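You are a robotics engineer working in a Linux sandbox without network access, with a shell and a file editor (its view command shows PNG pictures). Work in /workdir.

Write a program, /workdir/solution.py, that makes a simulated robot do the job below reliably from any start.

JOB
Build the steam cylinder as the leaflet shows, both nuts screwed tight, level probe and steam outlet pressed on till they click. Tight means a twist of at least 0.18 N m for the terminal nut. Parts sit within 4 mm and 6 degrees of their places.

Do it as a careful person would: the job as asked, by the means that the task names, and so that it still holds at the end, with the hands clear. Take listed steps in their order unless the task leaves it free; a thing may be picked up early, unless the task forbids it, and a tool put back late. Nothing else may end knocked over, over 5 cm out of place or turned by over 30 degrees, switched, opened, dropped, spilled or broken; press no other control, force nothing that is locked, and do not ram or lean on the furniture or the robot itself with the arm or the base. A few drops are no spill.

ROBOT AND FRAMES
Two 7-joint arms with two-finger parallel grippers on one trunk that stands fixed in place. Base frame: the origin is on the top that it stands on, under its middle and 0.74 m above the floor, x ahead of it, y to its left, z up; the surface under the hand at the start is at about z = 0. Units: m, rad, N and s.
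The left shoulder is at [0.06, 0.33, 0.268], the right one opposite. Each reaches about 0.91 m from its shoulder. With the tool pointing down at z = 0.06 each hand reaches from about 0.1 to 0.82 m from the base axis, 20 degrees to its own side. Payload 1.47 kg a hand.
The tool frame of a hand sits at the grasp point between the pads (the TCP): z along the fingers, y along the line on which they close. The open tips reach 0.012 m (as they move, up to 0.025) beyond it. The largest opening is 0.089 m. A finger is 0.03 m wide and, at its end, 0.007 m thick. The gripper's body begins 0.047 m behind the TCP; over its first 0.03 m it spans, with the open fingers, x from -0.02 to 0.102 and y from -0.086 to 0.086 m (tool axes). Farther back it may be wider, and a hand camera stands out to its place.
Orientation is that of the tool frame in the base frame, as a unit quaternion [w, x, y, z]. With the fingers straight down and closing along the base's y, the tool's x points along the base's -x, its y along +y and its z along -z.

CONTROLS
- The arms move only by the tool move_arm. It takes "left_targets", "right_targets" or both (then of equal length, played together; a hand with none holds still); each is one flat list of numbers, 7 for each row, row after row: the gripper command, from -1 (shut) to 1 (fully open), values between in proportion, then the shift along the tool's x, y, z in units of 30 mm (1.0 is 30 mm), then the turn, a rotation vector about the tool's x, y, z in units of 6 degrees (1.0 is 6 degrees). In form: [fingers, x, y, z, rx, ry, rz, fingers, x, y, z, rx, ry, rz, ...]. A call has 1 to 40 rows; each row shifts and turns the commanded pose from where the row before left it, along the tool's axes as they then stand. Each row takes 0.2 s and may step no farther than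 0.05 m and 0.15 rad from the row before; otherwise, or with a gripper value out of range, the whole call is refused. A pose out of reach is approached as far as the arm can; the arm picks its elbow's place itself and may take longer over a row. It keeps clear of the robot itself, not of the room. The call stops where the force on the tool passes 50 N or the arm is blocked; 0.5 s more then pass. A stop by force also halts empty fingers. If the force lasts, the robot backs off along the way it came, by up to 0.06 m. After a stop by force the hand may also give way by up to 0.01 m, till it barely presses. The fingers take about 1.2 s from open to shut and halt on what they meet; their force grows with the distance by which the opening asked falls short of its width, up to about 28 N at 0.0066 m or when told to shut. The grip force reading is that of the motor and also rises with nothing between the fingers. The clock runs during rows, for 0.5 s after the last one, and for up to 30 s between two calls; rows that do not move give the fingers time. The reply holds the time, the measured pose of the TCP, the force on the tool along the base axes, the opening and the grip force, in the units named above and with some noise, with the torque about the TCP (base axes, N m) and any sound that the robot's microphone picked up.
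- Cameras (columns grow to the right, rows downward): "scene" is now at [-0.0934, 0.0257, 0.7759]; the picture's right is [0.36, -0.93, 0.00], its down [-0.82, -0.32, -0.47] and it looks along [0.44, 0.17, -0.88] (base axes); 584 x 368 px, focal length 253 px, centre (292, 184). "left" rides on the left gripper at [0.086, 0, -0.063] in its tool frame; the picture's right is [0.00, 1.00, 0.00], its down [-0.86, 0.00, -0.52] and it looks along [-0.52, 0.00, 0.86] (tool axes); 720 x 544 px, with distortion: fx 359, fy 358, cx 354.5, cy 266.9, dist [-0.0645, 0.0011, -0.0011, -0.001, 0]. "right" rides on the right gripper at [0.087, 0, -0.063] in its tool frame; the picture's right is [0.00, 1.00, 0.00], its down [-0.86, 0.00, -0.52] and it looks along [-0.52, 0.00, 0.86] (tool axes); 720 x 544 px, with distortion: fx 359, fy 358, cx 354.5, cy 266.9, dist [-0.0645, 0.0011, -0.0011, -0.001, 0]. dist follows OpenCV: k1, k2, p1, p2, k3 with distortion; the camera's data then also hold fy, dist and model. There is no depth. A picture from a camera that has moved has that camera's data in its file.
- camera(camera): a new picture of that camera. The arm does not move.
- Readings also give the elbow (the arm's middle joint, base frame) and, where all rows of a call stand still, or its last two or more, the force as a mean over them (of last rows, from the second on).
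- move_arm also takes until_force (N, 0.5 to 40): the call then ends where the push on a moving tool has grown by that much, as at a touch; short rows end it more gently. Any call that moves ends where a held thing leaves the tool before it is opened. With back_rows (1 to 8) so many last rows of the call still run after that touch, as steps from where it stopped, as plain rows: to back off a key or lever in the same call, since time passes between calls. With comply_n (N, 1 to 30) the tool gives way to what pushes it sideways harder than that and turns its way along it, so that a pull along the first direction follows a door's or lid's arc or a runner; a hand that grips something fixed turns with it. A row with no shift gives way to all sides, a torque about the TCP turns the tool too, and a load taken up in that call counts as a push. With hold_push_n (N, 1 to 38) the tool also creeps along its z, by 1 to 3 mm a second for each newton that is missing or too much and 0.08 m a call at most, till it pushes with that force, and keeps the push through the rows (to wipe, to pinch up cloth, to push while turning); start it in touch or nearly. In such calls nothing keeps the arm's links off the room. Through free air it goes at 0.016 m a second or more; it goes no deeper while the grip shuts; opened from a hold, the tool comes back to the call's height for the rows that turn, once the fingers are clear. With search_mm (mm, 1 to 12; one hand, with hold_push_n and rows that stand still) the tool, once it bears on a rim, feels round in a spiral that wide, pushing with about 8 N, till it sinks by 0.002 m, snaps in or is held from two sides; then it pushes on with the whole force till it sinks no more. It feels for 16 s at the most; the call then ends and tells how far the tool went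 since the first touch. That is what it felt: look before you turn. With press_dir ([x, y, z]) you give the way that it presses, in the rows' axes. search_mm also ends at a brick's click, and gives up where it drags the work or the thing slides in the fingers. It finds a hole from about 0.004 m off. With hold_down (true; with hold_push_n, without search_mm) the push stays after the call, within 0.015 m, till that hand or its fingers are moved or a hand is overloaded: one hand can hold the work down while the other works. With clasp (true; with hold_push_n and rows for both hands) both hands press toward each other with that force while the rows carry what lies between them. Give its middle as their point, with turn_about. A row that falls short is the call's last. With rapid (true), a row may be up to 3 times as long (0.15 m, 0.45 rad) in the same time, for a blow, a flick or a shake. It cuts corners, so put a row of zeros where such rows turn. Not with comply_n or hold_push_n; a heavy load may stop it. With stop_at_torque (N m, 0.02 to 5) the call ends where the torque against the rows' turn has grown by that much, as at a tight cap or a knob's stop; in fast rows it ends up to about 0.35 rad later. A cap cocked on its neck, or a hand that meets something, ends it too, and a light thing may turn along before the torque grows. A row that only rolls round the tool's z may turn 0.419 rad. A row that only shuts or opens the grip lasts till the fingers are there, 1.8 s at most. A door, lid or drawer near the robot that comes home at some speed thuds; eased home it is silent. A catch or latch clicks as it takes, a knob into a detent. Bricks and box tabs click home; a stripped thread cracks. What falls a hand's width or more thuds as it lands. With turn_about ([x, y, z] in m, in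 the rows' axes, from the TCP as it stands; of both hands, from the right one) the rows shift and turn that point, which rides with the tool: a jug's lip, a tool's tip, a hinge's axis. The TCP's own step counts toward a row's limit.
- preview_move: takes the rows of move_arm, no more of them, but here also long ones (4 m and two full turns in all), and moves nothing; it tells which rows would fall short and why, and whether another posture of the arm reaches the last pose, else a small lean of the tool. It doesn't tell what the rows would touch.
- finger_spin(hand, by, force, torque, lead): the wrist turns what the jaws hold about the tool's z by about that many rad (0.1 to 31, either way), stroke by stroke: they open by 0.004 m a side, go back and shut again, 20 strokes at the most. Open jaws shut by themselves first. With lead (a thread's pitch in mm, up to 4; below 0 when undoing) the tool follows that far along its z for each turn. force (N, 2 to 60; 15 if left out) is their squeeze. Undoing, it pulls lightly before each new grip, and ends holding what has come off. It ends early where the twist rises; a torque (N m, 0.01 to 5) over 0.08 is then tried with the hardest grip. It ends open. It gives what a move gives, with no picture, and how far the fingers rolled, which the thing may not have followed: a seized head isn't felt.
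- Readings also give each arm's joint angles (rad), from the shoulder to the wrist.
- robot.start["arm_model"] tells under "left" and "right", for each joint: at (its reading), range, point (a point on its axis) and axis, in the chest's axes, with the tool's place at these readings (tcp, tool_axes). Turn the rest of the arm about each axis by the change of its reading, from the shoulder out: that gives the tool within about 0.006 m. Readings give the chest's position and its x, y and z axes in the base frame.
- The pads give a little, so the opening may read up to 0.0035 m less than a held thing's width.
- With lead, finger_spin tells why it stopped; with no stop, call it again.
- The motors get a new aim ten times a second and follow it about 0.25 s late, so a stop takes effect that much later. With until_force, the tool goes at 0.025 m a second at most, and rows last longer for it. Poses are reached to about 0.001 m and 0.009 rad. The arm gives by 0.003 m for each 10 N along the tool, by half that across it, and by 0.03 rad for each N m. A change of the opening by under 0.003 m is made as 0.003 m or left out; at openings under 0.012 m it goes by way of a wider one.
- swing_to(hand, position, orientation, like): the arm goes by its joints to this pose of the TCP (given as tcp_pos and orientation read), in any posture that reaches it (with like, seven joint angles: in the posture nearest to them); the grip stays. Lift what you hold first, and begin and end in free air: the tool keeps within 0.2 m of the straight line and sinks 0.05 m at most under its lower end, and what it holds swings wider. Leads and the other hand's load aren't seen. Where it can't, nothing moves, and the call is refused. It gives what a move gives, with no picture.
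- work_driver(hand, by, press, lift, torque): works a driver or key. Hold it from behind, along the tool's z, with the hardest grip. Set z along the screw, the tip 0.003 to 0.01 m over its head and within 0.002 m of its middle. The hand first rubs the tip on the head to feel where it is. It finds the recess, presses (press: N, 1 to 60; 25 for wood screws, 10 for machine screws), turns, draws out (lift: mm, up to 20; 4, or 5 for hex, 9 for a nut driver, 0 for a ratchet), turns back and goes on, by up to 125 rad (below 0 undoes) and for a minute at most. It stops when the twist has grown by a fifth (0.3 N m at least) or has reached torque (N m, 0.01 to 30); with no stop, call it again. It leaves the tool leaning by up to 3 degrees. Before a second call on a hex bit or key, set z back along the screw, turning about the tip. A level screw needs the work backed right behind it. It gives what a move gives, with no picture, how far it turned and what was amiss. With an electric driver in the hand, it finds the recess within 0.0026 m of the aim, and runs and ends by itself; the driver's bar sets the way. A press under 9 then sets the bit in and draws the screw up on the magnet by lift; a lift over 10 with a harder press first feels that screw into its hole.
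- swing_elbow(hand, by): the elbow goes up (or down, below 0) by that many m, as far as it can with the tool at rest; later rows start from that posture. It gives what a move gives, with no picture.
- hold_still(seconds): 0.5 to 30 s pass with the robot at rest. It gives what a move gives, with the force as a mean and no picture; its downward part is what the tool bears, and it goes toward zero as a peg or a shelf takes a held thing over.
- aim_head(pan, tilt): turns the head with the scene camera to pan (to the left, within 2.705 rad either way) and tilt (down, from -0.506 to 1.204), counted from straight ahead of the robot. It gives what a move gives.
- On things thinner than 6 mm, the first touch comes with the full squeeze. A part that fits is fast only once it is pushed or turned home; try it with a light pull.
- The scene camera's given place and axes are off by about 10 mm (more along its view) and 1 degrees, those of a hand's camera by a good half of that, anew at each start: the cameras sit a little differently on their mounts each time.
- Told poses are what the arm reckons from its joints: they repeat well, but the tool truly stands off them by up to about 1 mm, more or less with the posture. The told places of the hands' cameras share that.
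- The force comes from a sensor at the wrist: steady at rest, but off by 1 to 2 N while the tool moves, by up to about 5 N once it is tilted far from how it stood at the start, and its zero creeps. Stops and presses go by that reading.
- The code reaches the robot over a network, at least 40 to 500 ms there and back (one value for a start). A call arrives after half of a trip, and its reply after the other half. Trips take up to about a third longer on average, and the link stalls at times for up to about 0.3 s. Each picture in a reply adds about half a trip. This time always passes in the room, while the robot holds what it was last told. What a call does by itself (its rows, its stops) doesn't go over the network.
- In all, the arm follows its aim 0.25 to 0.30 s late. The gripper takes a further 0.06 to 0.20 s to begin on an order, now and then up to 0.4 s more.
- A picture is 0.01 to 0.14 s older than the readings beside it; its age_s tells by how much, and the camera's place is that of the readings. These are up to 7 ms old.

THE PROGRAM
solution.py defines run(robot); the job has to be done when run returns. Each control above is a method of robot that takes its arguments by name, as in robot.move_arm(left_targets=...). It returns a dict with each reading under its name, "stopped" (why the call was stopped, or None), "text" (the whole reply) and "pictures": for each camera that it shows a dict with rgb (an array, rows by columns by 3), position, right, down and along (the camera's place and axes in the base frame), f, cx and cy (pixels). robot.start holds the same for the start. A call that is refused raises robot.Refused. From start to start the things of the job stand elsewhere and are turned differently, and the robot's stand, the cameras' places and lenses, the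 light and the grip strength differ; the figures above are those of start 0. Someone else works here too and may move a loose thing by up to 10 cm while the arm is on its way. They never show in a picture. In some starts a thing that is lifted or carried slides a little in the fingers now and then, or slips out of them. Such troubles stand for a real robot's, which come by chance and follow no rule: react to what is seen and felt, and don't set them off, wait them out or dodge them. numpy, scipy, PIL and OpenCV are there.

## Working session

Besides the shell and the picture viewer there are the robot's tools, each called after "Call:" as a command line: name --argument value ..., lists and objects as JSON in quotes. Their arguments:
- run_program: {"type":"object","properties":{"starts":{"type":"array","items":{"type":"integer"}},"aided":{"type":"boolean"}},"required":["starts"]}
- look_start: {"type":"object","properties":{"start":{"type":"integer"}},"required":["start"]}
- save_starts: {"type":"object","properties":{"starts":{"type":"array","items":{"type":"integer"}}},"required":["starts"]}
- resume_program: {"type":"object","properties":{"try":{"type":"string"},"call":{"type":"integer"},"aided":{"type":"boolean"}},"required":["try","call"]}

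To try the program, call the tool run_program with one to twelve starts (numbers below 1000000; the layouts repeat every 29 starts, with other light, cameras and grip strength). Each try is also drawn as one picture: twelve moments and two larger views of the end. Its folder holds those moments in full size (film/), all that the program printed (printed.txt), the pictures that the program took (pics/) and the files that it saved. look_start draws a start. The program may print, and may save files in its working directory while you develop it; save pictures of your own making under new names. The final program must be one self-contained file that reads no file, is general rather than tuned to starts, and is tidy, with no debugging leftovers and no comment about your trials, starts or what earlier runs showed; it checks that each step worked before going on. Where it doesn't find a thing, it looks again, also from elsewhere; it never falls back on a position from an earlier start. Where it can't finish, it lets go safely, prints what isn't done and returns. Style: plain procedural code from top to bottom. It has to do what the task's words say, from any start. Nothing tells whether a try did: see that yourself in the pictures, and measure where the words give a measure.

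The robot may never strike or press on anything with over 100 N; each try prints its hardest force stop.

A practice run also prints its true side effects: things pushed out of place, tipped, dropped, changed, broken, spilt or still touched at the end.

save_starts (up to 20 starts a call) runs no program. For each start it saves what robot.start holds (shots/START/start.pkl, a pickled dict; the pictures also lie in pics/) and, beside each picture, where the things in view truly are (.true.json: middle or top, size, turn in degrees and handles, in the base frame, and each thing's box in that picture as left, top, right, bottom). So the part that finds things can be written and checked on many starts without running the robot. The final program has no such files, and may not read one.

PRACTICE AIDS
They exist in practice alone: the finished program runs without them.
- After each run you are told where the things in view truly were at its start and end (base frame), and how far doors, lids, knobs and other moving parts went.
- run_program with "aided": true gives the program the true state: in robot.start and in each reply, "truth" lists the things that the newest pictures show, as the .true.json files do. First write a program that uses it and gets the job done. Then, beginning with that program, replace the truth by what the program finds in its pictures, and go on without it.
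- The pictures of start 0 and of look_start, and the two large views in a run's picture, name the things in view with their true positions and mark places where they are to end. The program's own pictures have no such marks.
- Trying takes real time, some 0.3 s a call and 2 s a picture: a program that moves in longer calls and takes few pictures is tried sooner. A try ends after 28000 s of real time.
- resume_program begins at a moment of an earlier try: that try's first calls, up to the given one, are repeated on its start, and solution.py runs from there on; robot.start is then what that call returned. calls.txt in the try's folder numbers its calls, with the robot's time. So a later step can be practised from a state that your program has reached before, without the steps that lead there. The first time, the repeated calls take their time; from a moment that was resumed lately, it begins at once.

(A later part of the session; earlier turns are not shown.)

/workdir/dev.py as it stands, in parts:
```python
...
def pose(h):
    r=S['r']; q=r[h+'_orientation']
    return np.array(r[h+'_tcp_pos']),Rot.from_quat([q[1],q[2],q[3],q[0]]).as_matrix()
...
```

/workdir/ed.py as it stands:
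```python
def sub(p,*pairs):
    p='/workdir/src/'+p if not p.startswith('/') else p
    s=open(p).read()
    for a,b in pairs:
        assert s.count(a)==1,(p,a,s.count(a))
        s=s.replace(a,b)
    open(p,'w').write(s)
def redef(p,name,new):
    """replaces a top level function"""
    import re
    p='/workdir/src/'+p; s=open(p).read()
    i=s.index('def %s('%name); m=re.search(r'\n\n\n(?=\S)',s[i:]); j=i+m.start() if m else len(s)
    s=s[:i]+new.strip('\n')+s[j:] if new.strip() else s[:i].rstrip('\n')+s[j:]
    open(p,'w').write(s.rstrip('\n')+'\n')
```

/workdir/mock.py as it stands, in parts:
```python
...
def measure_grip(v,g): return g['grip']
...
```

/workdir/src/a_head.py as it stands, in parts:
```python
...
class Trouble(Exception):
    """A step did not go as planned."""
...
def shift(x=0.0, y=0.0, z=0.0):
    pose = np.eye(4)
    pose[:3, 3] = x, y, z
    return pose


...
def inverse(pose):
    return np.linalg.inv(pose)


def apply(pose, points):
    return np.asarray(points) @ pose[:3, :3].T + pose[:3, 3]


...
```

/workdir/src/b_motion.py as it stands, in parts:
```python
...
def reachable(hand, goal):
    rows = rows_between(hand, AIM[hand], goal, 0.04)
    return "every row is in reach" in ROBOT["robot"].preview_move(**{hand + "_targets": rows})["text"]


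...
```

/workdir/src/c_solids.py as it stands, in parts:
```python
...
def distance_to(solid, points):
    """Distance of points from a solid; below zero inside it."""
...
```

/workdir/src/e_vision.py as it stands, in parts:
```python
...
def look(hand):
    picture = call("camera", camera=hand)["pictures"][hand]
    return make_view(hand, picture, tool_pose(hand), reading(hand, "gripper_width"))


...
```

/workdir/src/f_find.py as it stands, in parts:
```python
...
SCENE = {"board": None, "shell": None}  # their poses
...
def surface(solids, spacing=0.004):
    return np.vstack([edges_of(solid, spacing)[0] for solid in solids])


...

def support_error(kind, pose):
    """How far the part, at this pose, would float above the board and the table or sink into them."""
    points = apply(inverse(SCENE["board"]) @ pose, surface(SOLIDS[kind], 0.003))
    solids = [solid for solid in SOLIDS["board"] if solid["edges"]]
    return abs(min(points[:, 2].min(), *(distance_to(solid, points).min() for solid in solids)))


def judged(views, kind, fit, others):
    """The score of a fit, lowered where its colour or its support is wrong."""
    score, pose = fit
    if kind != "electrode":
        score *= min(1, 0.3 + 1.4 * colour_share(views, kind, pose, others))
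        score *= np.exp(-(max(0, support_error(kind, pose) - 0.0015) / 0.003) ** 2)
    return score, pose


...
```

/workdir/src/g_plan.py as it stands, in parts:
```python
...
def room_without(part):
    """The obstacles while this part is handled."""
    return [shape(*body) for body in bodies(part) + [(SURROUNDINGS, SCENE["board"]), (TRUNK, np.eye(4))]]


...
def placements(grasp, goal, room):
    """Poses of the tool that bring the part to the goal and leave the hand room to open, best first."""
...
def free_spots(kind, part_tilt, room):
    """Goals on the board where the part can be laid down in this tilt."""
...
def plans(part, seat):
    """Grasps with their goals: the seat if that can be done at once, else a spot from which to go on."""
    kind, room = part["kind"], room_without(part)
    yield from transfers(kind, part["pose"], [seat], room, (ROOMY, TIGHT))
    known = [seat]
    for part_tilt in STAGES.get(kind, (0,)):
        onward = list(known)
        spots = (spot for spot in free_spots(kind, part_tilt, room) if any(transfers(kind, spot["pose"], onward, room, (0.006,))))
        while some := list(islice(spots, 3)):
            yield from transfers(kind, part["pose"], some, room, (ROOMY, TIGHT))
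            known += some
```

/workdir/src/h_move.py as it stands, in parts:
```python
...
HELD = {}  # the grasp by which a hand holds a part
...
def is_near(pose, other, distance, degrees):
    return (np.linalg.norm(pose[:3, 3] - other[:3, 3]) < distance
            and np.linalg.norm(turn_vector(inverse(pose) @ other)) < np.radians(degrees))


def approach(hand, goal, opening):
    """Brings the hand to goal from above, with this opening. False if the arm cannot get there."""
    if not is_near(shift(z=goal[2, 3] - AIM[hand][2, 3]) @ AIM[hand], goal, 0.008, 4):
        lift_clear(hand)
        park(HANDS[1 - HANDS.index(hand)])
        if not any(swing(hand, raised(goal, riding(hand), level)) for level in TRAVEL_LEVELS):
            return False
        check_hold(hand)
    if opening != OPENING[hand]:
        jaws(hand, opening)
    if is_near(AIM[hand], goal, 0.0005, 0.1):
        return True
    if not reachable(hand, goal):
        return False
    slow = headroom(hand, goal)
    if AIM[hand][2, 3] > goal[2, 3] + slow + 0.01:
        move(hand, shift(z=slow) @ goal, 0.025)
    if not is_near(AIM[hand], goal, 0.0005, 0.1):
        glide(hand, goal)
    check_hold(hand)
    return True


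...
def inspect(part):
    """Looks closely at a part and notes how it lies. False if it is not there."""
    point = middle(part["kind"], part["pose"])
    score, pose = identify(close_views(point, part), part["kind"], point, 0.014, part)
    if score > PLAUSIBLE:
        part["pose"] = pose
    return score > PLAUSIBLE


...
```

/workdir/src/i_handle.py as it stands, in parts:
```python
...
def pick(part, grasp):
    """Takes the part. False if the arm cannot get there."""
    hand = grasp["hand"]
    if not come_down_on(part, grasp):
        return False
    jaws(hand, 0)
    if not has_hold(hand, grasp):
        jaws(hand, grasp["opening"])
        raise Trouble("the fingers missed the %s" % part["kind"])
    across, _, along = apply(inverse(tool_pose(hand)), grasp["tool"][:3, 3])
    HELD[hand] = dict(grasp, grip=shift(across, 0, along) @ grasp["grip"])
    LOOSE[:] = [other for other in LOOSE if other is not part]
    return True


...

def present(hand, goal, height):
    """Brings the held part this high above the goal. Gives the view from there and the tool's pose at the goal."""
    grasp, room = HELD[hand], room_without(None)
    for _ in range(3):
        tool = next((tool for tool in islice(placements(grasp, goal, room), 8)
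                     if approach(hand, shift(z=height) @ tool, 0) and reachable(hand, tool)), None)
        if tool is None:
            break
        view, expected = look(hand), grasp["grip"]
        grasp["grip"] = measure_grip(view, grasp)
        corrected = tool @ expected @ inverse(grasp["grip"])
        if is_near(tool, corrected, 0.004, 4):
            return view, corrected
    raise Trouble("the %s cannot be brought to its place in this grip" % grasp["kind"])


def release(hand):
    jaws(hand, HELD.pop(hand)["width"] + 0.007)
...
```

```bash
cd /workdir; python3 - <<'EOF'
exec(open('ed.py').read())
sub('i_handle.py',('HELD[hand] = dict(grasp, grip=shift(across, 0, along) @ grasp["grip"])','HELD[hand] = dict(grasp, planned=grasp["grip"], grip=shift(across, 0, along) @ grasp["grip"])'))
redef('i_handle.py','present','''
def present(hand, goal, height):
    """Brings the held part this high above the goal. Gives the view from there and the tool's pose at the goal."""
    grasp, room = HELD[hand], room_without(None)
    for _ in range(3):
        tool = next((tool for tool in islice(placements(dict(grasp, grip=grasp["planned"]), goal, room), 8)
                     if approach(hand, shift(z=height) @ tool, 0) and reachable(hand, tool)), None)
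        if tool is None:
            break
        view = look(hand)
        grasp["grip"] = measure_grip(view, grasp)
        corrected = tool @ grasp["planned"] @ inverse(grasp["grip"])
        if is_over(tool, corrected):
            return view, corrected
        grasp["planned"] = grasp["grip"]
    raise Trouble("the %s cannot be brought to its place in this grip" % grasp["kind"])
''')
sub('h_move.py',('''def approach(hand''','''def is_over(pose, other):
    """Whether the two poses differ by little more than their height."""
    return is_near(shift(z=other[2, 3] - pose[2, 3]) @ pose, other, 0.008, 4)


def approach(hand'''),('''    if not is_near(shift(z=goal[2, 3] - AIM[hand][2, 3]) @ AIM[hand], goal, 0.008, 4):''','''    if not is_over(AIM[hand], goal):'''))
EOF
python3 mock.py 0 2>&1 | tail -30 & python3 mock.py 4 2>&1 | tail -n 16; wait
```

```text
    950  10s probe left y-229 l0 w16
    995  13s probe right y-135 l0 w16
   1032  15s probe right y-135 l0 w16
   1068  17s probe right y-135 l0 w16
   1104  19s probe right y-135 l0 w16
   1140  22s probe right y-135 l0 w16
Trying again: no way was found to grip the probe
   1192  24s probe right y-135 l0 w16
   1228  26s probe right y-135 l0 w16
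   1264  28s probe right y-135 l0 w16
   1300  30s probe right y-135 l0 w16
   1336  33s probe right y-135 l0 w16
   1372  35s probe right y-135 l0 w16
Trying again: no way was found to grip the probe
   1424  37s probe right y-135 l0 w16
   1460  39s probe right y-135 l0 w16
   1496  42s probe right y-135 l0 w16
   1532  44s probe right y-135 l0 w16
   1568  46s probe right y-135 l0 w16
   1604  48s probe right y-135 l0 w16
Trying again: no way was found to grip the probe
   1655  50s probe right y-135 l0 w16
   1691  52s probe right y-135 l0 w16
   1727  55s probe right y-135 l0 w16
   1763  57s probe right y-135 l0 w16
   1800  59s probe right y-135 l0 w16
   1836  61s probe right y-135 l0 w16
Stopped: no way was found to grip the probe
Not done: probe, outlet
layout 0 robot time 1862 calls 974 cpu 62
   1200 118s nut right y-150 l0 w26
   1236 127s nut right y-150 l0 w26
   1272 136s nut right y-150 l0 w26
   1308 145s nut right y-150 l0 w26
   1344 153s nut right y-150 l0 w26
   1380 162s nut right y-150 l0 w26
Trying again: no way was found to grip the nut
   1431 171s nut right y-150 l0 w26
   1467 180s nut right y-150 l0 w26
   1504 189s nut right y-150 l0 w26
   1540 197s nut right y-150 l0 w26
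   1576 205s nut right y-150 l0 w26
   1612 214s nut right y-150 l0 w26
Stopped: no way was found to grip the nut
Not done: nut, probe, outlet
layout 4 robot time 1639 calls 925 cpu 214
```

```bash
cd /workdir; python3 - <<'EOF'
exec(open('ed.py').read())
redef('f_find.py','support_error','''
def support_gap(kind, pose):
    """How far the part, at this pose, would float above the board and the table; below zero it would sink into them."""
    points = apply(inverse(SCENE["board"]) @ pose, surface(SOLIDS[kind], 0.003))
    solids = [solid for solid in SOLIDS["board"] if solid["edges"]]
    return min(points[:, 2].min(), *(distance_to(solid, points).min() for solid in solids))
''')
sub('f_find.py',('support_error(kind, pose) - 0.0015','abs(support_gap(kind, pose)) - 0.0015'))
sub('h_move.py',('''        part["pose"] = pose
    return''','''        gap = support_gap(part["kind"], pose)
        part["pose"] = shift(z=-gap * (abs(gap) < 0.003)) @ pose
    return'''))
sub('g_plan.py',('''        spots = (spot for spot in free_spots(kind, part_tilt, room) if any(''','''        spots = (spot for spot in free_spots(kind, part_tilt, room) if np.linalg.norm((spot["pose"] - part["pose"])[:3, 3]) > 0.01
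                 and any('''))
EOF
python3 mock.py 0 2>&1 | tail -n 16 & python3 mock.py 4 2>&1 | tail -n 16; wait
```

```text
    217   4s bar right y-90 l-30 w26
    264   4s bar right y-90 l0 w26
    316   5s gasket left y-225 l0 w8
    362   5s lid left y-180 l0 w24
    413   6s washer left y-225 l0 w24
    463   6s washer right y-105 l0 w24
    515   7s nut right y-105 l0 w26
    552   8s nut left y-195 l0 w26
    734   8s nut right y-120 l0 w26
    771   8s nut left y-210 l0 w26
    950  11s probe left y-229 l0 w16
    995  12s probe right y45 l-68 w16
   1064  20s outlet left y-146 l0 w23
   1111  21s outlet right y45 l-68 w23
The steam cylinder is built.
layout 0 robot time 1171 calls 552 cpu 21
    362   5s lid left y-165 l0 w24
    412   6s washer left y-225 l0 w24
    459   7s washer left y-225 l0 w24
    510   7s nut right y-105 l0 w26
    546   8s nut left y-195 l0 w26
    728  17s nut right y-164 l0 w26
    772  22s nut right y-180 l-68 w26
    816  23s nut right y-260 l-68 w26
    859  23s nut right y-148 l0 w26
    896  23s nut left y-210 l0 w26
   1078  27s probe right y-184 l0 w16
   1122  27s probe left y45 l-68 w16
   1190  37s outlet left y-208 l0 w23
   1237  38s outlet left y45 l-68 w23
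The steam cylinder is built.
layout 4 robot time 1298 calls 625 cpu 38
```

Call:
run_program --starts '[0,2,6,9]' --aided true

```text
start 0: the program ran to its end; ended at 1759 s after 915 calls; force stops 0; side effects: none; picture: runs/021_start0/film.png
truly, at the start (base frame, m): tall strainer middle [0.457, -0.158, 0.066], turned 125.0 degrees; electrode middle [0.43, 0.018, 0.092], turned -90.0 degrees; electrode middle [0.43, -0.047, 0.092], turned -90.0 degrees; spacer bar middle [0.225, 0.18, 0.027], turned -90.0 degrees; rim gasket middle [0.27, 0.37, 0.025], turned -90.0 degrees; cylinder lid middle [0.44, 0.37, 0.024], turned -90.0 degrees; sealing washer middle [0.32, 0.02, 0.024], turned -90.0 degrees; sealing washer middle [0.32, -0.04, 0.024], turned -90.0 degrees; terminal nut middle [0.197, 0.081, 0.019], turned -178.0 degrees; terminal nut middle [0.278, -0.028, 0.019], turned -131.0 degrees; level probe middle [0.197, -0.082, 0.02], turned 41.0 degrees; steam outlet middle [0.209, -0.143, 0.027], turned 124.0 degrees; cylinder shell middle [0.355, 0.18, 0.081], turned -90.0 degrees; cylinder kit board middle [0.355, 0.18, 0.024], turned -90.0 degrees; blue work t-shirt middle [0.358, -0.358, 0.048], its own corners (two of the hem, then the upper outer ends) [[0.349, -0.265, 0.009], [0.377, -0.369, 0.006], [0.228, -0.278, 0.016], [0.417, -0.289, 0.005]], the middle of its top edge [0.325, -0.467, 0.009], 12% lying open; cylinder leaflet middle [0.642, 0.385, 0.133], turned -90.0 degrees
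truly, at the end (base frame, m): cylinder lid middle [0.355, 0.179, 0.154], turned -89.0 degrees; terminal nut middle [0.354, 0.23, 0.174], turned 170.0 degrees; terminal nut middle [0.356, 0.128, 0.174], turned -30.0 degrees; level probe middle [0.197, -0.082, 0.02], turned 47.0 degrees; steam outlet middle [0.209, -0.143, 0.027], turned 124.0 degrees; blue work t-shirt middle [0.358, -0.358, 0.048], its own corners (two of the hem, then the upper outer ends) [[0.349, -0.265, 0.009], [0.377, -0.369, 0.006], [0.228, -0.278, 0.016], [0.417, -0.289, 0.005]], the middle of its top edge [0.325, -0.467, 0.009], 12% lying open; white laundry tote middle [0.335, -0.366, 0.038], turned -180.0 degrees; red lead middle [0.381, 0.65, 0.003]; yellow lead middle [0.381, 0.698, 0.003]; green lead middle [0.381, 0.744, 0.003]; blue lead middle [0.381, 0.791, 0.003]; cylinder leaflet middle [0.642, 0.385, 0.133], turned -90.0 degrees
Trying again: the washer cannot be brought to its place in this grip
Trying again: the nut did not get tight
Trying again: the nut was not found
Trying again: the nut was not found
Stopped: the nut was not found
Not done: nut, probe, outlet

start 2: the program ran to its end; ended at 1473 s after 832 calls; force stops 0; side effects: none; picture: runs/021_start2/film.png
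truly, at the start (base frame, m): tall strainer middle [0.397, -0.123, 0.066], turned -64.0 degrees; electrode middle [0.43, 0.018, 0.092], turned -90.0 degrees; electrode middle [0.43, -0.047, 0.092], turned -90.0 degrees; spacer bar middle [0.225, 0.18, 0.027], turned -90.0 degrees; rim gasket middle [0.27, 0.37, 0.025], turned -90.0 degrees; cylinder lid middle [0.44, 0.37, 0.024], turned -90.0 degrees; sealing washer middle [0.32, 0.02, 0.024], turned -90.0 degrees; sealing washer middle [0.32, -0.04, 0.024], turned -90.0 degrees; terminal nut middle [0.217, -0.179, 0.019], turned -109.0 degrees; terminal nut middle [0.187, 0.075, 0.019], turned -145.0 degrees; level probe middle [0.201, -0.062, 0.02], turned -38.0 degrees; steam outlet middle [0.224, -0.014, 0.027], turned -84.0 degrees; cylinder shell middle [0.355, 0.18, 0.081], turned -90.0 degrees; cylinder kit board middle [0.355, 0.18, 0.024], turned -90.0 degrees; cylinder leaflet middle [0.642, 0.383, 0.133], turned -89.0 degrees; blue work t-shirt middle [0.358, -0.358, 0.048], its own corners (two of the hem, then the upper outer ends) [[0.349, -0.265, 0.009], [0.377, -0.369, 0.006], [0.228, -0.278, 0.016], [0.417, -0.289, 0.005]], the middle of its top edge [0.325, -0.467, 0.009], 12% lying open
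truly, at the end (base frame, m): electrode middle [0.355, 0.13, 0.104], turned -90.0 degrees; electrode middle [0.354, 0.231, 0.104], turned -90.0 degrees; rim gasket middle [0.356, 0.18, 0.14], turned -164.0 degrees; cylinder lid middle [0.354, 0.181, 0.154], turned -90.0 degrees; sealing washer middle [0.354, 0.231, 0.164], turned -59.0 degrees; sealing washer middle [0.355, 0.13, 0.164], turned -83.0 degrees; terminal nut middle [0.354, 0.231, 0.174], turned -48.0 degrees; terminal nut middle [0.355, 0.13, 0.174], turned -167.0 degrees; level probe middle [0.306, 0.18, 0.15], turned 107.0 degrees; steam outlet middle [0.354, 0.181, 0.173], turned -96.0 degrees; blue work t-shirt middle [0.358, -0.358, 0.048], its own corners (two of the hem, then the upper outer ends) [[0.349, -0.265, 0.009], [0.377, -0.369, 0.006], [0.228, -0.278, 0.016], [0.417, -0.289, 0.005]], the middle of its top edge [0.325, -0.467, 0.009], 12% lying open; white laundry tote middle [0.335, -0.366, 0.038], turned -180.0 degrees; red lead middle [0.381, 0.65, 0.003]; yellow lead middle [0.381, 0.698, 0.003]; green lead middle [0.381, 0.744, 0.003]; blue lead middle [0.381, 0.791, 0.003]
The steam cylinder is built.

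start 6: the program ran to its end; ended at 401 s after 245 calls; force stops 0; side effects: none; picture: runs/021_start6/film.png
truly, at the start (base frame, m): tall strainer middle [0.497, -0.056, 0.066], turned 8.0 degrees; electrode middle [0.43, 0.018, 0.092], turned -90.0 degrees; electrode middle [0.43, -0.047, 0.092], turned -90.0 degrees; spacer bar middle [0.225, 0.18, 0.027], turned -90.0 degrees; rim gasket middle [0.27, 0.37, 0.025], turned -90.0 degrees; cylinder lid middle [0.44, 0.37, 0.024], turned -90.0 degrees; sealing washer middle [0.32, 0.02, 0.024], turned -90.0 degrees; sealing washer middle [0.32, -0.04, 0.024], turned -90.0 degrees; terminal nut middle [0.34, -0.17, 0.019], turned 167.0 degrees; terminal nut middle [0.26, -0.117, 0.019], turned 177.0 degrees; level probe middle [0.216, -0.168, 0.02], turned -8.0 degrees; steam outlet middle [0.273, -0.2, 0.027], turned 177.0 degrees; cylinder shell middle [0.355, 0.18, 0.081], turned -90.0 degrees; cylinder kit board middle [0.355, 0.18, 0.024], turned -90.0 degrees; cylinder leaflet middle [0.638, 0.382, 0.133], turned -90.0 degrees; blue work t-shirt middle [0.358, -0.358, 0.048], its own corners (two of the hem, then the upper outer ends) [[0.349, -0.265, 0.009], [0.377, -0.368, 0.006], [0.228, -0.277, 0.016], [0.417, -0.289, 0.005]], the middle of its top edge [0.326, -0.467, 0.009], 12% lying open
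truly, at the end (base frame, m): tall strainer middle [0.355, 0.181, 0.078], turned 29.0 degrees; electrode middle [0.355, 0.132, 0.104], turned -90.0 degrees; electrode middle [0.354, 0.229, 0.104], turned -90.0 degrees; spacer bar middle [0.445, -0.177, 0.017], turned 90.0 degrees; rim gasket middle [0.27, 0.37, 0.025], turned -90.0 degrees; cylinder lid middle [0.44, 0.37, 0.024], turned -90.0 degrees; sealing washer middle [0.32, 0.02, 0.024], turned -90.0 degrees; sealing washer middle [0.32, -0.04, 0.024], turned -90.0 degrees; terminal nut middle [0.34, -0.17, 0.019], turned 167.0 degrees; terminal nut middle [0.26, -0.117, 0.019], turned 177.0 degrees; level probe middle [0.216, -0.168, 0.02], turned -8.0 degrees; steam outlet middle [0.273, -0.2, 0.027], turned 177.0 degrees; blue work t-shirt middle [0.358, -0.358, 0.048], its own corners (two of the hem, then the upper outer ends) [[0.349, -0.265, 0.009], [0.377, -0.368, 0.006], [0.228, -0.277, 0.016], [0.417, -0.289, 0.005]], the middle of its top edge [0.326, -0.467, 0.009], 12% lying open; white laundry tote middle [0.335, -0.366, 0.038], turned -180.0 degrees; red lead middle [0.381, 0.651, 0.003]; yellow lead middle [0.381, 0.698, 0.003]
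Trying again: the bar cannot be brought to its place in this grip
Stopped: the left hand was stopped: stopped in row 5 (left hand): the held thing left the tool; the commanded pose is now the measured one
Not done: bar, gasket, lid, washer, washer, nut, nut, probe, outlet

start 9: the program ran to its end; ended at 1611 s after 789 calls; force stops 0; side effects: none; picture: runs/021_start9/film.png
truly, at the start (base frame, m): tall strainer middle [0.431, -0.197, 0.066], turned -156.0 degrees; electrode middle [0.43, 0.018, 0.092], turned -90.0 degrees; electrode middle [0.43, -0.047, 0.092], turned -90.0 degrees; spacer bar middle [0.225, 0.18, 0.027], turned -90.0 degrees; rim gasket middle [0.27, 0.37, 0.025], turned -90.0 degrees; cylinder lid middle [0.44, 0.37, 0.024], turned -90.0 degrees; sealing washer middle [0.32, 0.02, 0.024], turned -90.0 degrees; sealing washer middle [0.32, -0.04, 0.024], turned -90.0 degrees; terminal nut middle [0.221, -0.114, 0.019], turned 11.0 degrees; terminal nut middle [0.258, -0.062, 0.019], turned 165.0 degrees; level probe middle [0.217, -0.157, 0.02], turned 55.0 degrees; steam outlet middle [0.328, -0.083, 0.027], turned -103.0 degrees; cylinder shell middle [0.355, 0.18, 0.081], turned -90.0 degrees; cylinder kit board middle [0.355, 0.18, 0.024], turned -90.0 degrees; blue work t-shirt middle [0.358, -0.358, 0.048], its own corners (two of the hem, then the upper outer ends) [[0.349, -0.265, 0.009], [0.377, -0.368, 0.006], [0.228, -0.277, 0.016], [0.417, -0.289, 0.005]], the middle of its top edge [0.326, -0.467, 0.009], 12% lying open; white laundry tote middle [0.335, -0.366, 0.038], turned -180.0 degrees
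truly, at the end (base frame, m): electrode middle [0.355, 0.13, 0.104], turned -91.0 degrees; electrode middle [0.355, 0.23, 0.104], turned -90.0 degrees; rim gasket middle [0.356, 0.18, 0.14], turned -100.0 degrees; cylinder lid middle [0.355, 0.181, 0.154], turned -90.0 degrees; sealing washer middle [0.355, 0.13, 0.164], turned -66.0 degrees; sealing washer middle [0.355, 0.23, 0.164], turned -103.0 degrees; terminal nut middle [0.355, 0.23, 0.174], turned 59.0 degrees; terminal nut middle [0.355, 0.13, 0.174], turned 163.0 degrees; level probe middle [0.307, 0.181, 0.15], turned 91.0 degrees; steam outlet middle [0.355, 0.181, 0.173], turned -95.0 degrees; blue work t-shirt middle [0.358, -0.358, 0.048], its own corners (two of the hem, then the upper outer ends) [[0.349, -0.265, 0.009], [0.377, -0.368, 0.006], [0.228, -0.277, 0.016], [0.417, -0.289, 0.005]], the middle of its top edge [0.326, -0.467, 0.009], 12% lying open; white laundry tote middle [0.335, -0.366, 0.038], turned -180.0 degrees; red lead middle [0.381, 0.651, 0.003]; yellow lead middle [0.381, 0.698, 0.003]; green lead middle [0.381, 0.745, 0.003]; blue lead middle [0.381, 0.791, 0.003]
The steam cylinder is built.
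```

```bash
cd /workdir; grep -v review runs/021_start6/log.txt | cut -c1-230 | tail -14; tail -n 22 runs/021_start6/calls.log | cut -c1-220
```

```text
 307.0   22 #142   sink False dz 2.4 F [1.5, 0.4, 0.3]
 311.3   22 #145   grip v29 [44.0] d [0.0, 0.2, 2.8] [-0.4, -0.0, 0.6] w 0.0056 electrode [352.7, 130.0, 154.9] t0.7 h90 ERR [-0.3, -1.0, -1.1] true t1 y-87 PRIOR  [-0.3, -0.5, 1.7] 
 317.8   22 #148   sink True dz -0.8 F [0.5, -1.5, 1.7]
 330.2   22 #156   follow v30,31 0.50 d [-0.0, 0.8, 0.6] electrode [355.1, 131.2, 104.4] t1.0 h89 ERR [0.1, -0.8, 0.4] true t1 y-90
 330.2   23 #156 STEP 3 bar
 346.6   24 #164   identify v32,33 0.63 bar [223.9, 179.9, 28.1] t0.0 h0 ERR [-1.1, -0.1, 1.1] true t0 y-90
 346.6   26 #164   grasp left y-270 l25 [224.0, 124.6, 48.0] w 0.026 open 0.0400 pad [0.0, 0.0, 19.8]
 365.6   26 #171   follow v34 0.57 d [1.2, 1.1, 0.0] bar [225.1, 181.0, 27.0] t0.0 h0 ERR [0.1, 1.0, 0.0] true t0 y-90
 371.6   26 #173   lay down at [445.4, -178.9, 12.0] t0
 385.6   27 #178   grip v35 [22.0, 55.0, 39.0, 53.0] d [-1.7, 0.2, 8.1] [0.1, 21.4, 0.5] w 0.0259 bar [444.9, -180.1, 29.0] t21.3 h-91 ERR [-0.1, -1.1, -21.0] true t3 y90 PRIOR  [0.0, -0.1, 2.8] 
 385.6   27 #178 PRINT Trying again: the bar cannot be brought to its place in this grip
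     392.3   27 #181 move_ l  p [445.3, -122.7, 229.1] y-90 l25 q [43, 12, 1, 108, 25, 45, 119] F [0.3, 0.2, -0.3] w 0.0 heard: thud | stopped in row 5 (left hand): the held thing left the tool; the commanded pose is now the measu
 392.3   27 #181 PRINT Stopped: the left hand was stopped: stopped in row 5 (left hand): the held thing left the tool; the commanded pose is now the measured one
 400.5   27 #185 PRINT Not done: bar, gasket, lid, washer, washer, nut, nut, probe, outlet
 346.6   23 #164 camera right
 351.8   26 #165 move_ r  p [224.1, 179.6, 285.0] y-90 l0 q [69, 11, 3, 94, -1, 75, -17] F [-0.4, -0.3, 0.0] w 0.0888 
 355.0   26 #166 swing r  p [299.9, -519.5, 329.5] y-180 l0 q [-40, -34, 1, 131, 1, 83, -39] F [-0.2, -0.2, 0.3] w 0.0888 
 358.0   26 #167 swing l  p [223.5, 124.8, 288.6] y-270 l25 q [60, -24, 2, 129, -11, 97, -27] F [0.1, 0.2, 0.3] w 0.0888 
 359.9   26 #168 move_ l  p [223.9, 124.9, 288.7] y-270 l25 q [60, -24, 2, 129, -11, 97, -27] F [0.2, 0.3, 0.3] w 0.0403 
 362.2   26 #169 move_ l  p [223.3, 124.5, 153.0] y-270 l25 q [59, -16, 3, 146, -11, 73, -23] F [-0.1, 0.2, 0.4] w 0.0403 
 365.6   26 #170 move_ l {'until_force': 8} p [224.8, 123.8, 92.8] y-270 l25 q [58, -8, 3, 150, -13, 62, -21] F [0.1, 0.1, 0.6] w 0.0403 
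 365.6   26 #171 camera left
 369.6   26 #172 move_ l {'until_force': 4} p [225.0, 124.8, 47.1] y-270 l25 q [57, -1, 3, 152, -15, 52, -18] F [-0.1, 0.0, 0.5] w 0.0403 
 371.6   26 #173 move_ l  p [224.9, 125.1, 46.9] y-270 l25 q [57, -1, 3, 152, -15, 52, -18] F [0.1, 0.1, 0.4] w 0.0259 
 376.9   26 #174 move_ l {'until_force': 15} p [224.6, 125.6, 151.5] y-270 l25 q [60, -16, 1, 146, -12, 73, -23] F [0.1, 0.2, 0.0] w 0.0259 
 378.8   26 #175 move_ l  p [225.1, 125.2, 288.3] y-270 l25 q [59, -24, 3, 129, -11, 97, -28] F [0.0, 0.3, -0.1] w 0.0259 
 382.7   26 #176 swing l  p [445.7, -123.3, 288.6] y-90 l25 q [44, 10, 0, 102, 22, 53, 123] F [0.2, 0.3, -0.5] w 0.0259 
 385.6   26 #177 move_ l  p [445.1, -123.1, 72.6] y-90 l25 q [41, 27, 6, 114, 36, 25, 105] F [0.0, 0.1, -0.1] w 0.0259 
 385.6   26 #178 camera left
 387.6   27 #179 move_ l  p [445.4, -122.9, 72.4] y-90 l25 q [41, 27, 6, 114, 36, 25, 105] F [0.3, 0.2, -0.4] w 0.0259 
 390.7   27 #180 move_ l {'until_force': 15} p [444.8, -122.9, 116.5] y-90 l25 q [42, 22, 4, 114, 32, 30, 110] F [0.3, 0.3, -0.5] w 0.0259 
 392.3   27 #181 move_ l  p [445.3, -122.7, 229.1] y-90 l25 q [43, 12, 1, 108, 25, 45, 119] F [0.3, 0.2, -0.3] w 0.0 heard: thud | stopped in row 5 (left hand): the held thing left the tool; the commanded pose is now the
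 393.4   27 #182 move_ l  p [445.1, -123.1, 229.5] y-90 l25 q [43, 12, 1, 108, 25, 44, 119] F [0.3, 0.3, -0.2] w 0.0 
 394.6   27 #183 move_ l  p [445.1, -123.1, 229.4] y-90 l25 q [43, 12, 1, 108, 25, 44, 119] F [0.3, 0.2, -0.3] w 0.0081 
 396.3   27 #184 move_ l  p [445.2, -122.9, 288.5] y-90 l25 q [43, 10, 1, 102, 22, 53, 123] F [0.4, 0.3, -0.3] w 0.0081 
 400.5   27 #185 swing l  p [299.6, 550.0, 330.0] y-180 l-0 q [-44, -30, 1, 128, 1, 82, -43] F [0.4, 0.2, 0.0] w 0.0081 
```

```bash
cd /workdir; grep -v -e "review" runs/021_start0/log.txt | sed -n '/STEP 4/,/STEP 9/p' | cut -c1-215 | head -70;  grep -v -e "review" runs/021_start0/log.txt | sed -n '/STEP 9/,$p' | cut -c1-295 | head -22
```

```text
 509.2   33 #244 STEP 4 gasket
 522.5   33 #251   identify v49,50 0.71 gasket [269.8, 370.7, 24.8] t0.1 h0 ERR [-0.2, 0.7, -0.2] true t0 y-90
 522.5   34 #251   grasp left y-222 l0 [317.7, 423.5, 48.3] w 0.008400000000000001 open 0.0224 pad [0.0, 0.0, 23.6]
 533.9   34 #256   follow v51 0.59 d [-0.5, -0.2, 0.0] gasket [269.3, 370.5, 24.6] t0.1 h0 ERR [-0.7, 0.5, -0.4] true t0 y-90
 550.7   34 #264   grip v52 [73.0] d [-0.0, -0.3, -0.3] [-0.1, 0.0, -0.3] w 0.0083 gasket [356.4, 181.2, 175.8] t0.3 h121 ERR [-0.6, 1.2, -0.2] true t0 y-107 PRIOR  [-1.0, 1.4, -0.6] 
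 557.5   34 #269   sink True dz -0.2 F [-0.4, 0.1, 3.1]
 569.9   35 #277   follow v53,54 0.77 d [0.8, 0.0, -1.1] gasket [357.0, 181.1, 139.2] t0.1 h-0 ERR [0.0, 1.1, -0.8] true t0 y-107
 569.9   35 #277 STEP 5 lid
 583.0   36 #284   identify v55,56 0.56 lid [440.0, 370.9, 24.6] t0.1 h-0 ERR [0.0, 0.9, 0.6] true t0 y-90
 583.0   36 #284   grasp left y-180 l0 [440.0, 370.9, 45.0] w 0.024 open 0.0380 pad [0.0, 0.0, 16.9]
 593.7   36 #289   follow v57 0.37 d [-0.1, 0.1, 0.0] lid [439.9, 371.0, 24.1] t0.1 h-0 ERR [-0.1, 1.0, 0.1] true t0 y-90
 608.9   36 #297   grip v58 [44.0] d [-0.0, -0.4, -1.2] [0.1, 0.0, 0.1] w 0.0259 lid [356.4, 181.9, 219.6] t0.2 h-0 ERR [0.4, 0.9, 1.6] true t0 y-90 PRIOR  [0.4, 0.5, 0.4] 
 617.7   36 #302   sink True dz -2.1 F [0.3, -0.1, -1.0]
     638.0   36 #305 move_ l {'hold_push_n': 8, 'search_mm': 4} p [353.8, 181.7, 172.9] y-179 l-1 q [26, -24, 1, 150, 0, 53, 27] F [3.5, -2.3, 8.4] w 0.0259 the left tool went since the first touch: [-0.0022, 0.0013
 639.1   37 #306   sink True dz 0.9 F [1.0, -0.9, 13.7]
 652.2   37 #314   follow v59,60 0.54 d [-2.2, 1.2, 1.4] lid [354.0, 181.9, 154.7] t0.2 h1 ERR [0.0, 0.9, 0.7] true t0 y-89
 652.2   37 #314 STEP 6 washer
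 665.3   37 #321   identify v61,62 0.56 washer [320.3, 21.1, 24.0] t0.0 h0 ERR [0.3, 1.1, -0.0] true t0 y-90
 665.3   38 #321   grasp left y65 l0 [320.3, 21.1, 43.8] w 0.024 open 0.0380 pad [0.0, 0.0, 20.4]
 673.9   38 #326   follow v63 0.57 d [-0.0, 0.2, -0.0] washer [320.3, 21.3, 23.5] t0.0 h0 ERR [0.3, 1.3, -0.5] true t0 y-90
 689.5   38 #334   grip v64 [36.0] d [-0.0, -0.9, 0.1] [0.0, 0.0, -0.0] w 0.0223 washer [354.1, 232.9, 208.2] t0.2 h169 ERR [-0.9, 0.9, 0.2] true t0 y13 PRIOR  [-1.1, 0.0, 0.3] 
 697.6   38 #339   sink True dz -0.6 F [0.4, 0.0, 1.8]
 709.1   38 #347   follow v65,66 0.58 d [1.2, -0.1, -0.8] washer [354.5, 231.6, 164.6] t1.0 h1 ERR [0.5, 0.6, -0.4] true t0 y14
 709.1   39 #347 STEP 7 washer
 728.1   39 #356   identify v67,68 0.56 washer [321.6, -38.9, 24.4] t0.0 h0 ERR [1.6, 1.1, 0.4] true t0 y-90
 728.1   39 #356   grasp right y-106 l0 [321.6, -38.9, 43.8] w 0.024 open 0.0380 pad [0.0, 0.0, 20.4]
 737.5   39 #361   follow v69 0.54 d [0.1, -0.3, -0.0] washer [321.7, -39.2, 23.5] t0.0 h0 ERR [1.7, 0.8, -0.5] true t0 y-90
 754.3   40 #369   grip v70 [19.0, 27.0, 34.0, 21.0] d [2.8, 0.9, -0.6] [0.2, -7.4, 0.4] w 0.0223 washer [356.9, 133.1, 210.0] t7.4 h-118 ERR [2.9, 2.1, 1.0] true t0 y-98 PRIOR  [0.8, -0.0, 0.3] 
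 754.3   40 #369 PRINT Trying again: the washer cannot be brought to its place in this grip
 793.9   42 #389   leads outlet ['0.35 [206.0, -145.4, 28.2]', '0.15 [222.2, -134.2, 29.0]']
 812.4   43 #397   identify v75,76 0.45 outlet [209.8, -141.7, 26.9] t101.0 h34 ERR [0.8, 1.3, -0.1] true t101 y124
 812.4   45 #397   leads probe ['0.32 [187.2, -68.3, 19.8]']
 830.8   46 #405   identify v77,78 0.39 probe [197.1, -81.4, 19.2] t90.0 h131 ERR [0.1, 0.6, -0.8] true t91 y47
 830.8   49 #405 stock 5 of 5 o[205, -145] t101 p[186, -68] t90 w[322, -39] t0 n[280, -27] t0 n[197, 82] t0
 830.8   49 #405 STEP 7 washer
 853.9   49 #414   identify v79,80 0.56 washer [322.6, -38.9, 24.0] t0.0 h0 ERR [1.6, 1.1, -0.0] true t0 y-83
 853.9   49 #414   grasp right y-109 l0 [322.6, -38.9, 43.8] w 0.024 open 0.0380 pad [0.0, 0.0, 20.4]
 864.4   50 #419   follow v81 0.51 d [-0.2, -0.4, -0.0] washer [322.4, -39.3, 23.5] t0.0 h0 ERR [1.4, 0.7, -0.5] true t0 y-83
 881.0   50 #427   grip v82 [24.0, 28.0, 34.0, 28.0] d [0.0, 1.5, -1.1] [0.1, 0.0, -0.0] w 0.022 washer [356.3, 130.6, 210.8] t0.2 h-118 ERR [2.3, 0.6, 0.8] true t1 y-95 PRIOR  [0.9, 1.3, -0.3] 
 886.5   50 #429   sink True dz 0.4 F [-0.8, -0.6, 3.3]
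 901.9   50 #437   follow v83,84 0.59 d [-1.5, 0.5, -1.1] washer [355.1, 132.5, 164.5] t1.1 h1 ERR [0.1, 0.5, -0.5] true t0 y-94
 901.9   51 #437 STEP 8 nut
 921.0   51 #446   identify v85,86 0.53 nut [198.3, 82.2, 19.5] t0.0 h-0 ERR [1.3, 1.2, 0.5] true t0 y-178
 921.0   52 #446   grasp right y-111 l0 [198.3, 82.2, 40.8] w 0.0256 open 0.0396 pad [0.0, 0.0, 19.8]
 931.1   52 #451   follow v87 0.40 d [-0.0, -0.4, 0.0] nut [198.3, 81.8, 19.0] t0.0 h-0 ERR [1.3, 0.8, 0.0] true t0 y-178
 946.5   52 #459   grip v88 [47.0] d [-0.0, 1.4, -0.6] [0.1, 0.0, 0.0] w 0.0256 nut [355.3, 230.8, 214.3] t0.3 h-121 ERR [1.3, 0.8, 0.3] true t0 y173 PRIOR  [0.1, 1.5, -0.3] 
 954.2   52 #464   sink True dz 0.6 F [-0.6, -1.7, 3.6]
 967.5   52 #472   follow v89,90 0.48 d [-0.5, 0.9, 0.7] nut [354.6, 232.3, 180.9] t2.4 h1 ERR [0.6, 0.3, 0.9] true t0 y172
 967.5   53 #472   grasp left y-195 l0 [354.7, 232.0, 202.7] w 0.0256 open 0.0396 pad [0.0, 0.0, 19.8]
 974.7   53 #476   follow v91 0.48 d [-0.4, 0.3, 0.0] nut [354.3, 232.3, 180.9] t0.0 h0 ERR [0.3, 0.3, 0.9] true t0 y172
    1044.0   53 #478 finge l  p [354.8, 232.7, 201.5] y34 l1 q [58, -38, -35, 149, -24, 65, -107] F [0.3, 0.0, 0.1] w 0.0396 fingers rolled: 17.994 | strokes: 7
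    1108.7   53 #479 finge l  p [354.6, 232.3, 201.3] y-57 l-0 q [90, -62, -56, 145, -48, 84, -176] F [0.1, 0.3, 0.0] w 0.0385 fingers rolled: 17.279 | strokes: 7
    1133.8   53 #480 finge l  p [354.1, 232.0, 201.3] y32 l0 q [63, -40, -39, 149, -27, 67, -106] F [0.2, 0.2, 0.0] w 0.0385 fingers rolled: 2.321 | strokes: 3 | stopped: the twist at the wrist rose to the torque as
1146.3   53 #488   follow v92,93 0.40 d [-0.6, 0.3, -0.2] nut [354.5, 231.8, 174.0] t1.7 h1 ERR [0.5, 0.8, -0.0] true t0 y169
1146.3   53 #488 STEP 9 nut
1146.3   53 #488 STEP 9 nut
1163.9   54 #497   identify v94,95 0.50 nut [279.6, -26.8, 18.8] t0.0 h0 ERR [1.6, 1.2, -0.2] true t0 y-131
1163.9   54 #497   grasp right y-130 l0 [279.6, -26.8, 40.8] w 0.0256 open 0.0396 pad [0.0, 0.0, 19.8]
1174.0   54 #502   follow v96 0.35 d [-0.4, -0.3, 0.0] nut [279.3, -27.1, 19.0] t0.0 h0 ERR [1.3, 0.9, 0.0] true t0 y-131
1190.0   55 #510   grip v97 [39.0] d [-0.0, 1.5, -1.2] [0.0, 0.0, 0.0] w 0.0259 nut [356.0, 129.4, 215.1] t0.3 h-122 ERR [2.0, 0.4, 1.1] true t0 y-123 PRIOR  [0.7, 1.2, -0.1] 
1198.4   55 #515   sink True dz 0.5 F [-1.5, -2.3, 3.4]
1212.5   55 #523   follow v98,99 0.53 d [-1.6, 1.0, 0.1] nut [355.4, 132.3, 180.9] t2.2 h1 ERR [0.4, 1.3, 0.9] true t0 y-122
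1212.5   55 #523   grasp left y-210 l0 [355.7, 132.3, 202.7] w 0.0256 open 0.0396 pad [0.0, 0.0, 19.8]
1218.9   55 #527   follow v100 0.51 d [-0.7, -0.9, -0.0] nut [355.0, 131.5, 180.9] t0.0 h-0 ERR [0.0, 0.5, 0.9] true t0 y-122
    1288.3   55 #529 finge l  p [355.0, 131.7, 202.5] y18 l0 q [68, -24, -32, 142, -15, 60, -115] F [0.0, 0.2, 0.0] w 0.0389 fingers rolled: 17.994 | strokes: 7
    1352.0   55 #530 finge l  p [353.3, 130.7, 203.1] y-62 l1 q [101, -43, -58, 140, -38, 71, -175] F [0.2, 0.3, 0.1] w 0.0389 fingers rolled: 17.104 | strokes: 6
    1379.8   56 #531 finge l  p [352.1, 129.9, 207.9] y20 l1 q [75, -27, -37, 141, -19, 62, -109] F [0.4, 0.1, 0.5] w 0.0 fingers rolled: 1.466 | strokes: 2 | stopped: the grip shut on nothing
1384.4   56 #534 PRINT Trying again: the nut did not get tight
1403.3   58 #545   leads outlet ['0.35 [205.8, -145.5, 27.8]', '0.16 [222.7, -134.7, 29.2]']
1422.4   59 #553   identify v105,106 0.47 outlet [209.9, -141.8, 27.3] t101.0 h34 ERR [0.9, 1.2, 0.3] true t101 y124
1422.4   61 #553   leads probe ['0.33 [187.2, -68.4, 19.8]']
1440.7   62 #561   identify v107,108 0.40 probe [197.2, -81.3, 19.1] t90.0 h131 ERR [0.2, 0.7, -0.9] true t91 y47
1440.7   65 #561   leads nut ['0.22 [187.1, -65.2, 24.4]']
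1460.2   68 #571   leads nut ['0.24 [187.1, -64.6, 24.5]']
1479.7   71 #581   leads nut ['0.28 [292.8, 383.6, 25.6]']
1501.4   72 #589   identify v117,118 0.06 nut [300.0, 393.2, 34.3] t90.0 h92 ERR [-54.0, 163.2, -139.7] true t0 y170
1501.4   72 #589 stock 2 of 3 o[205, -145] t101 p[186, -68] t90
```

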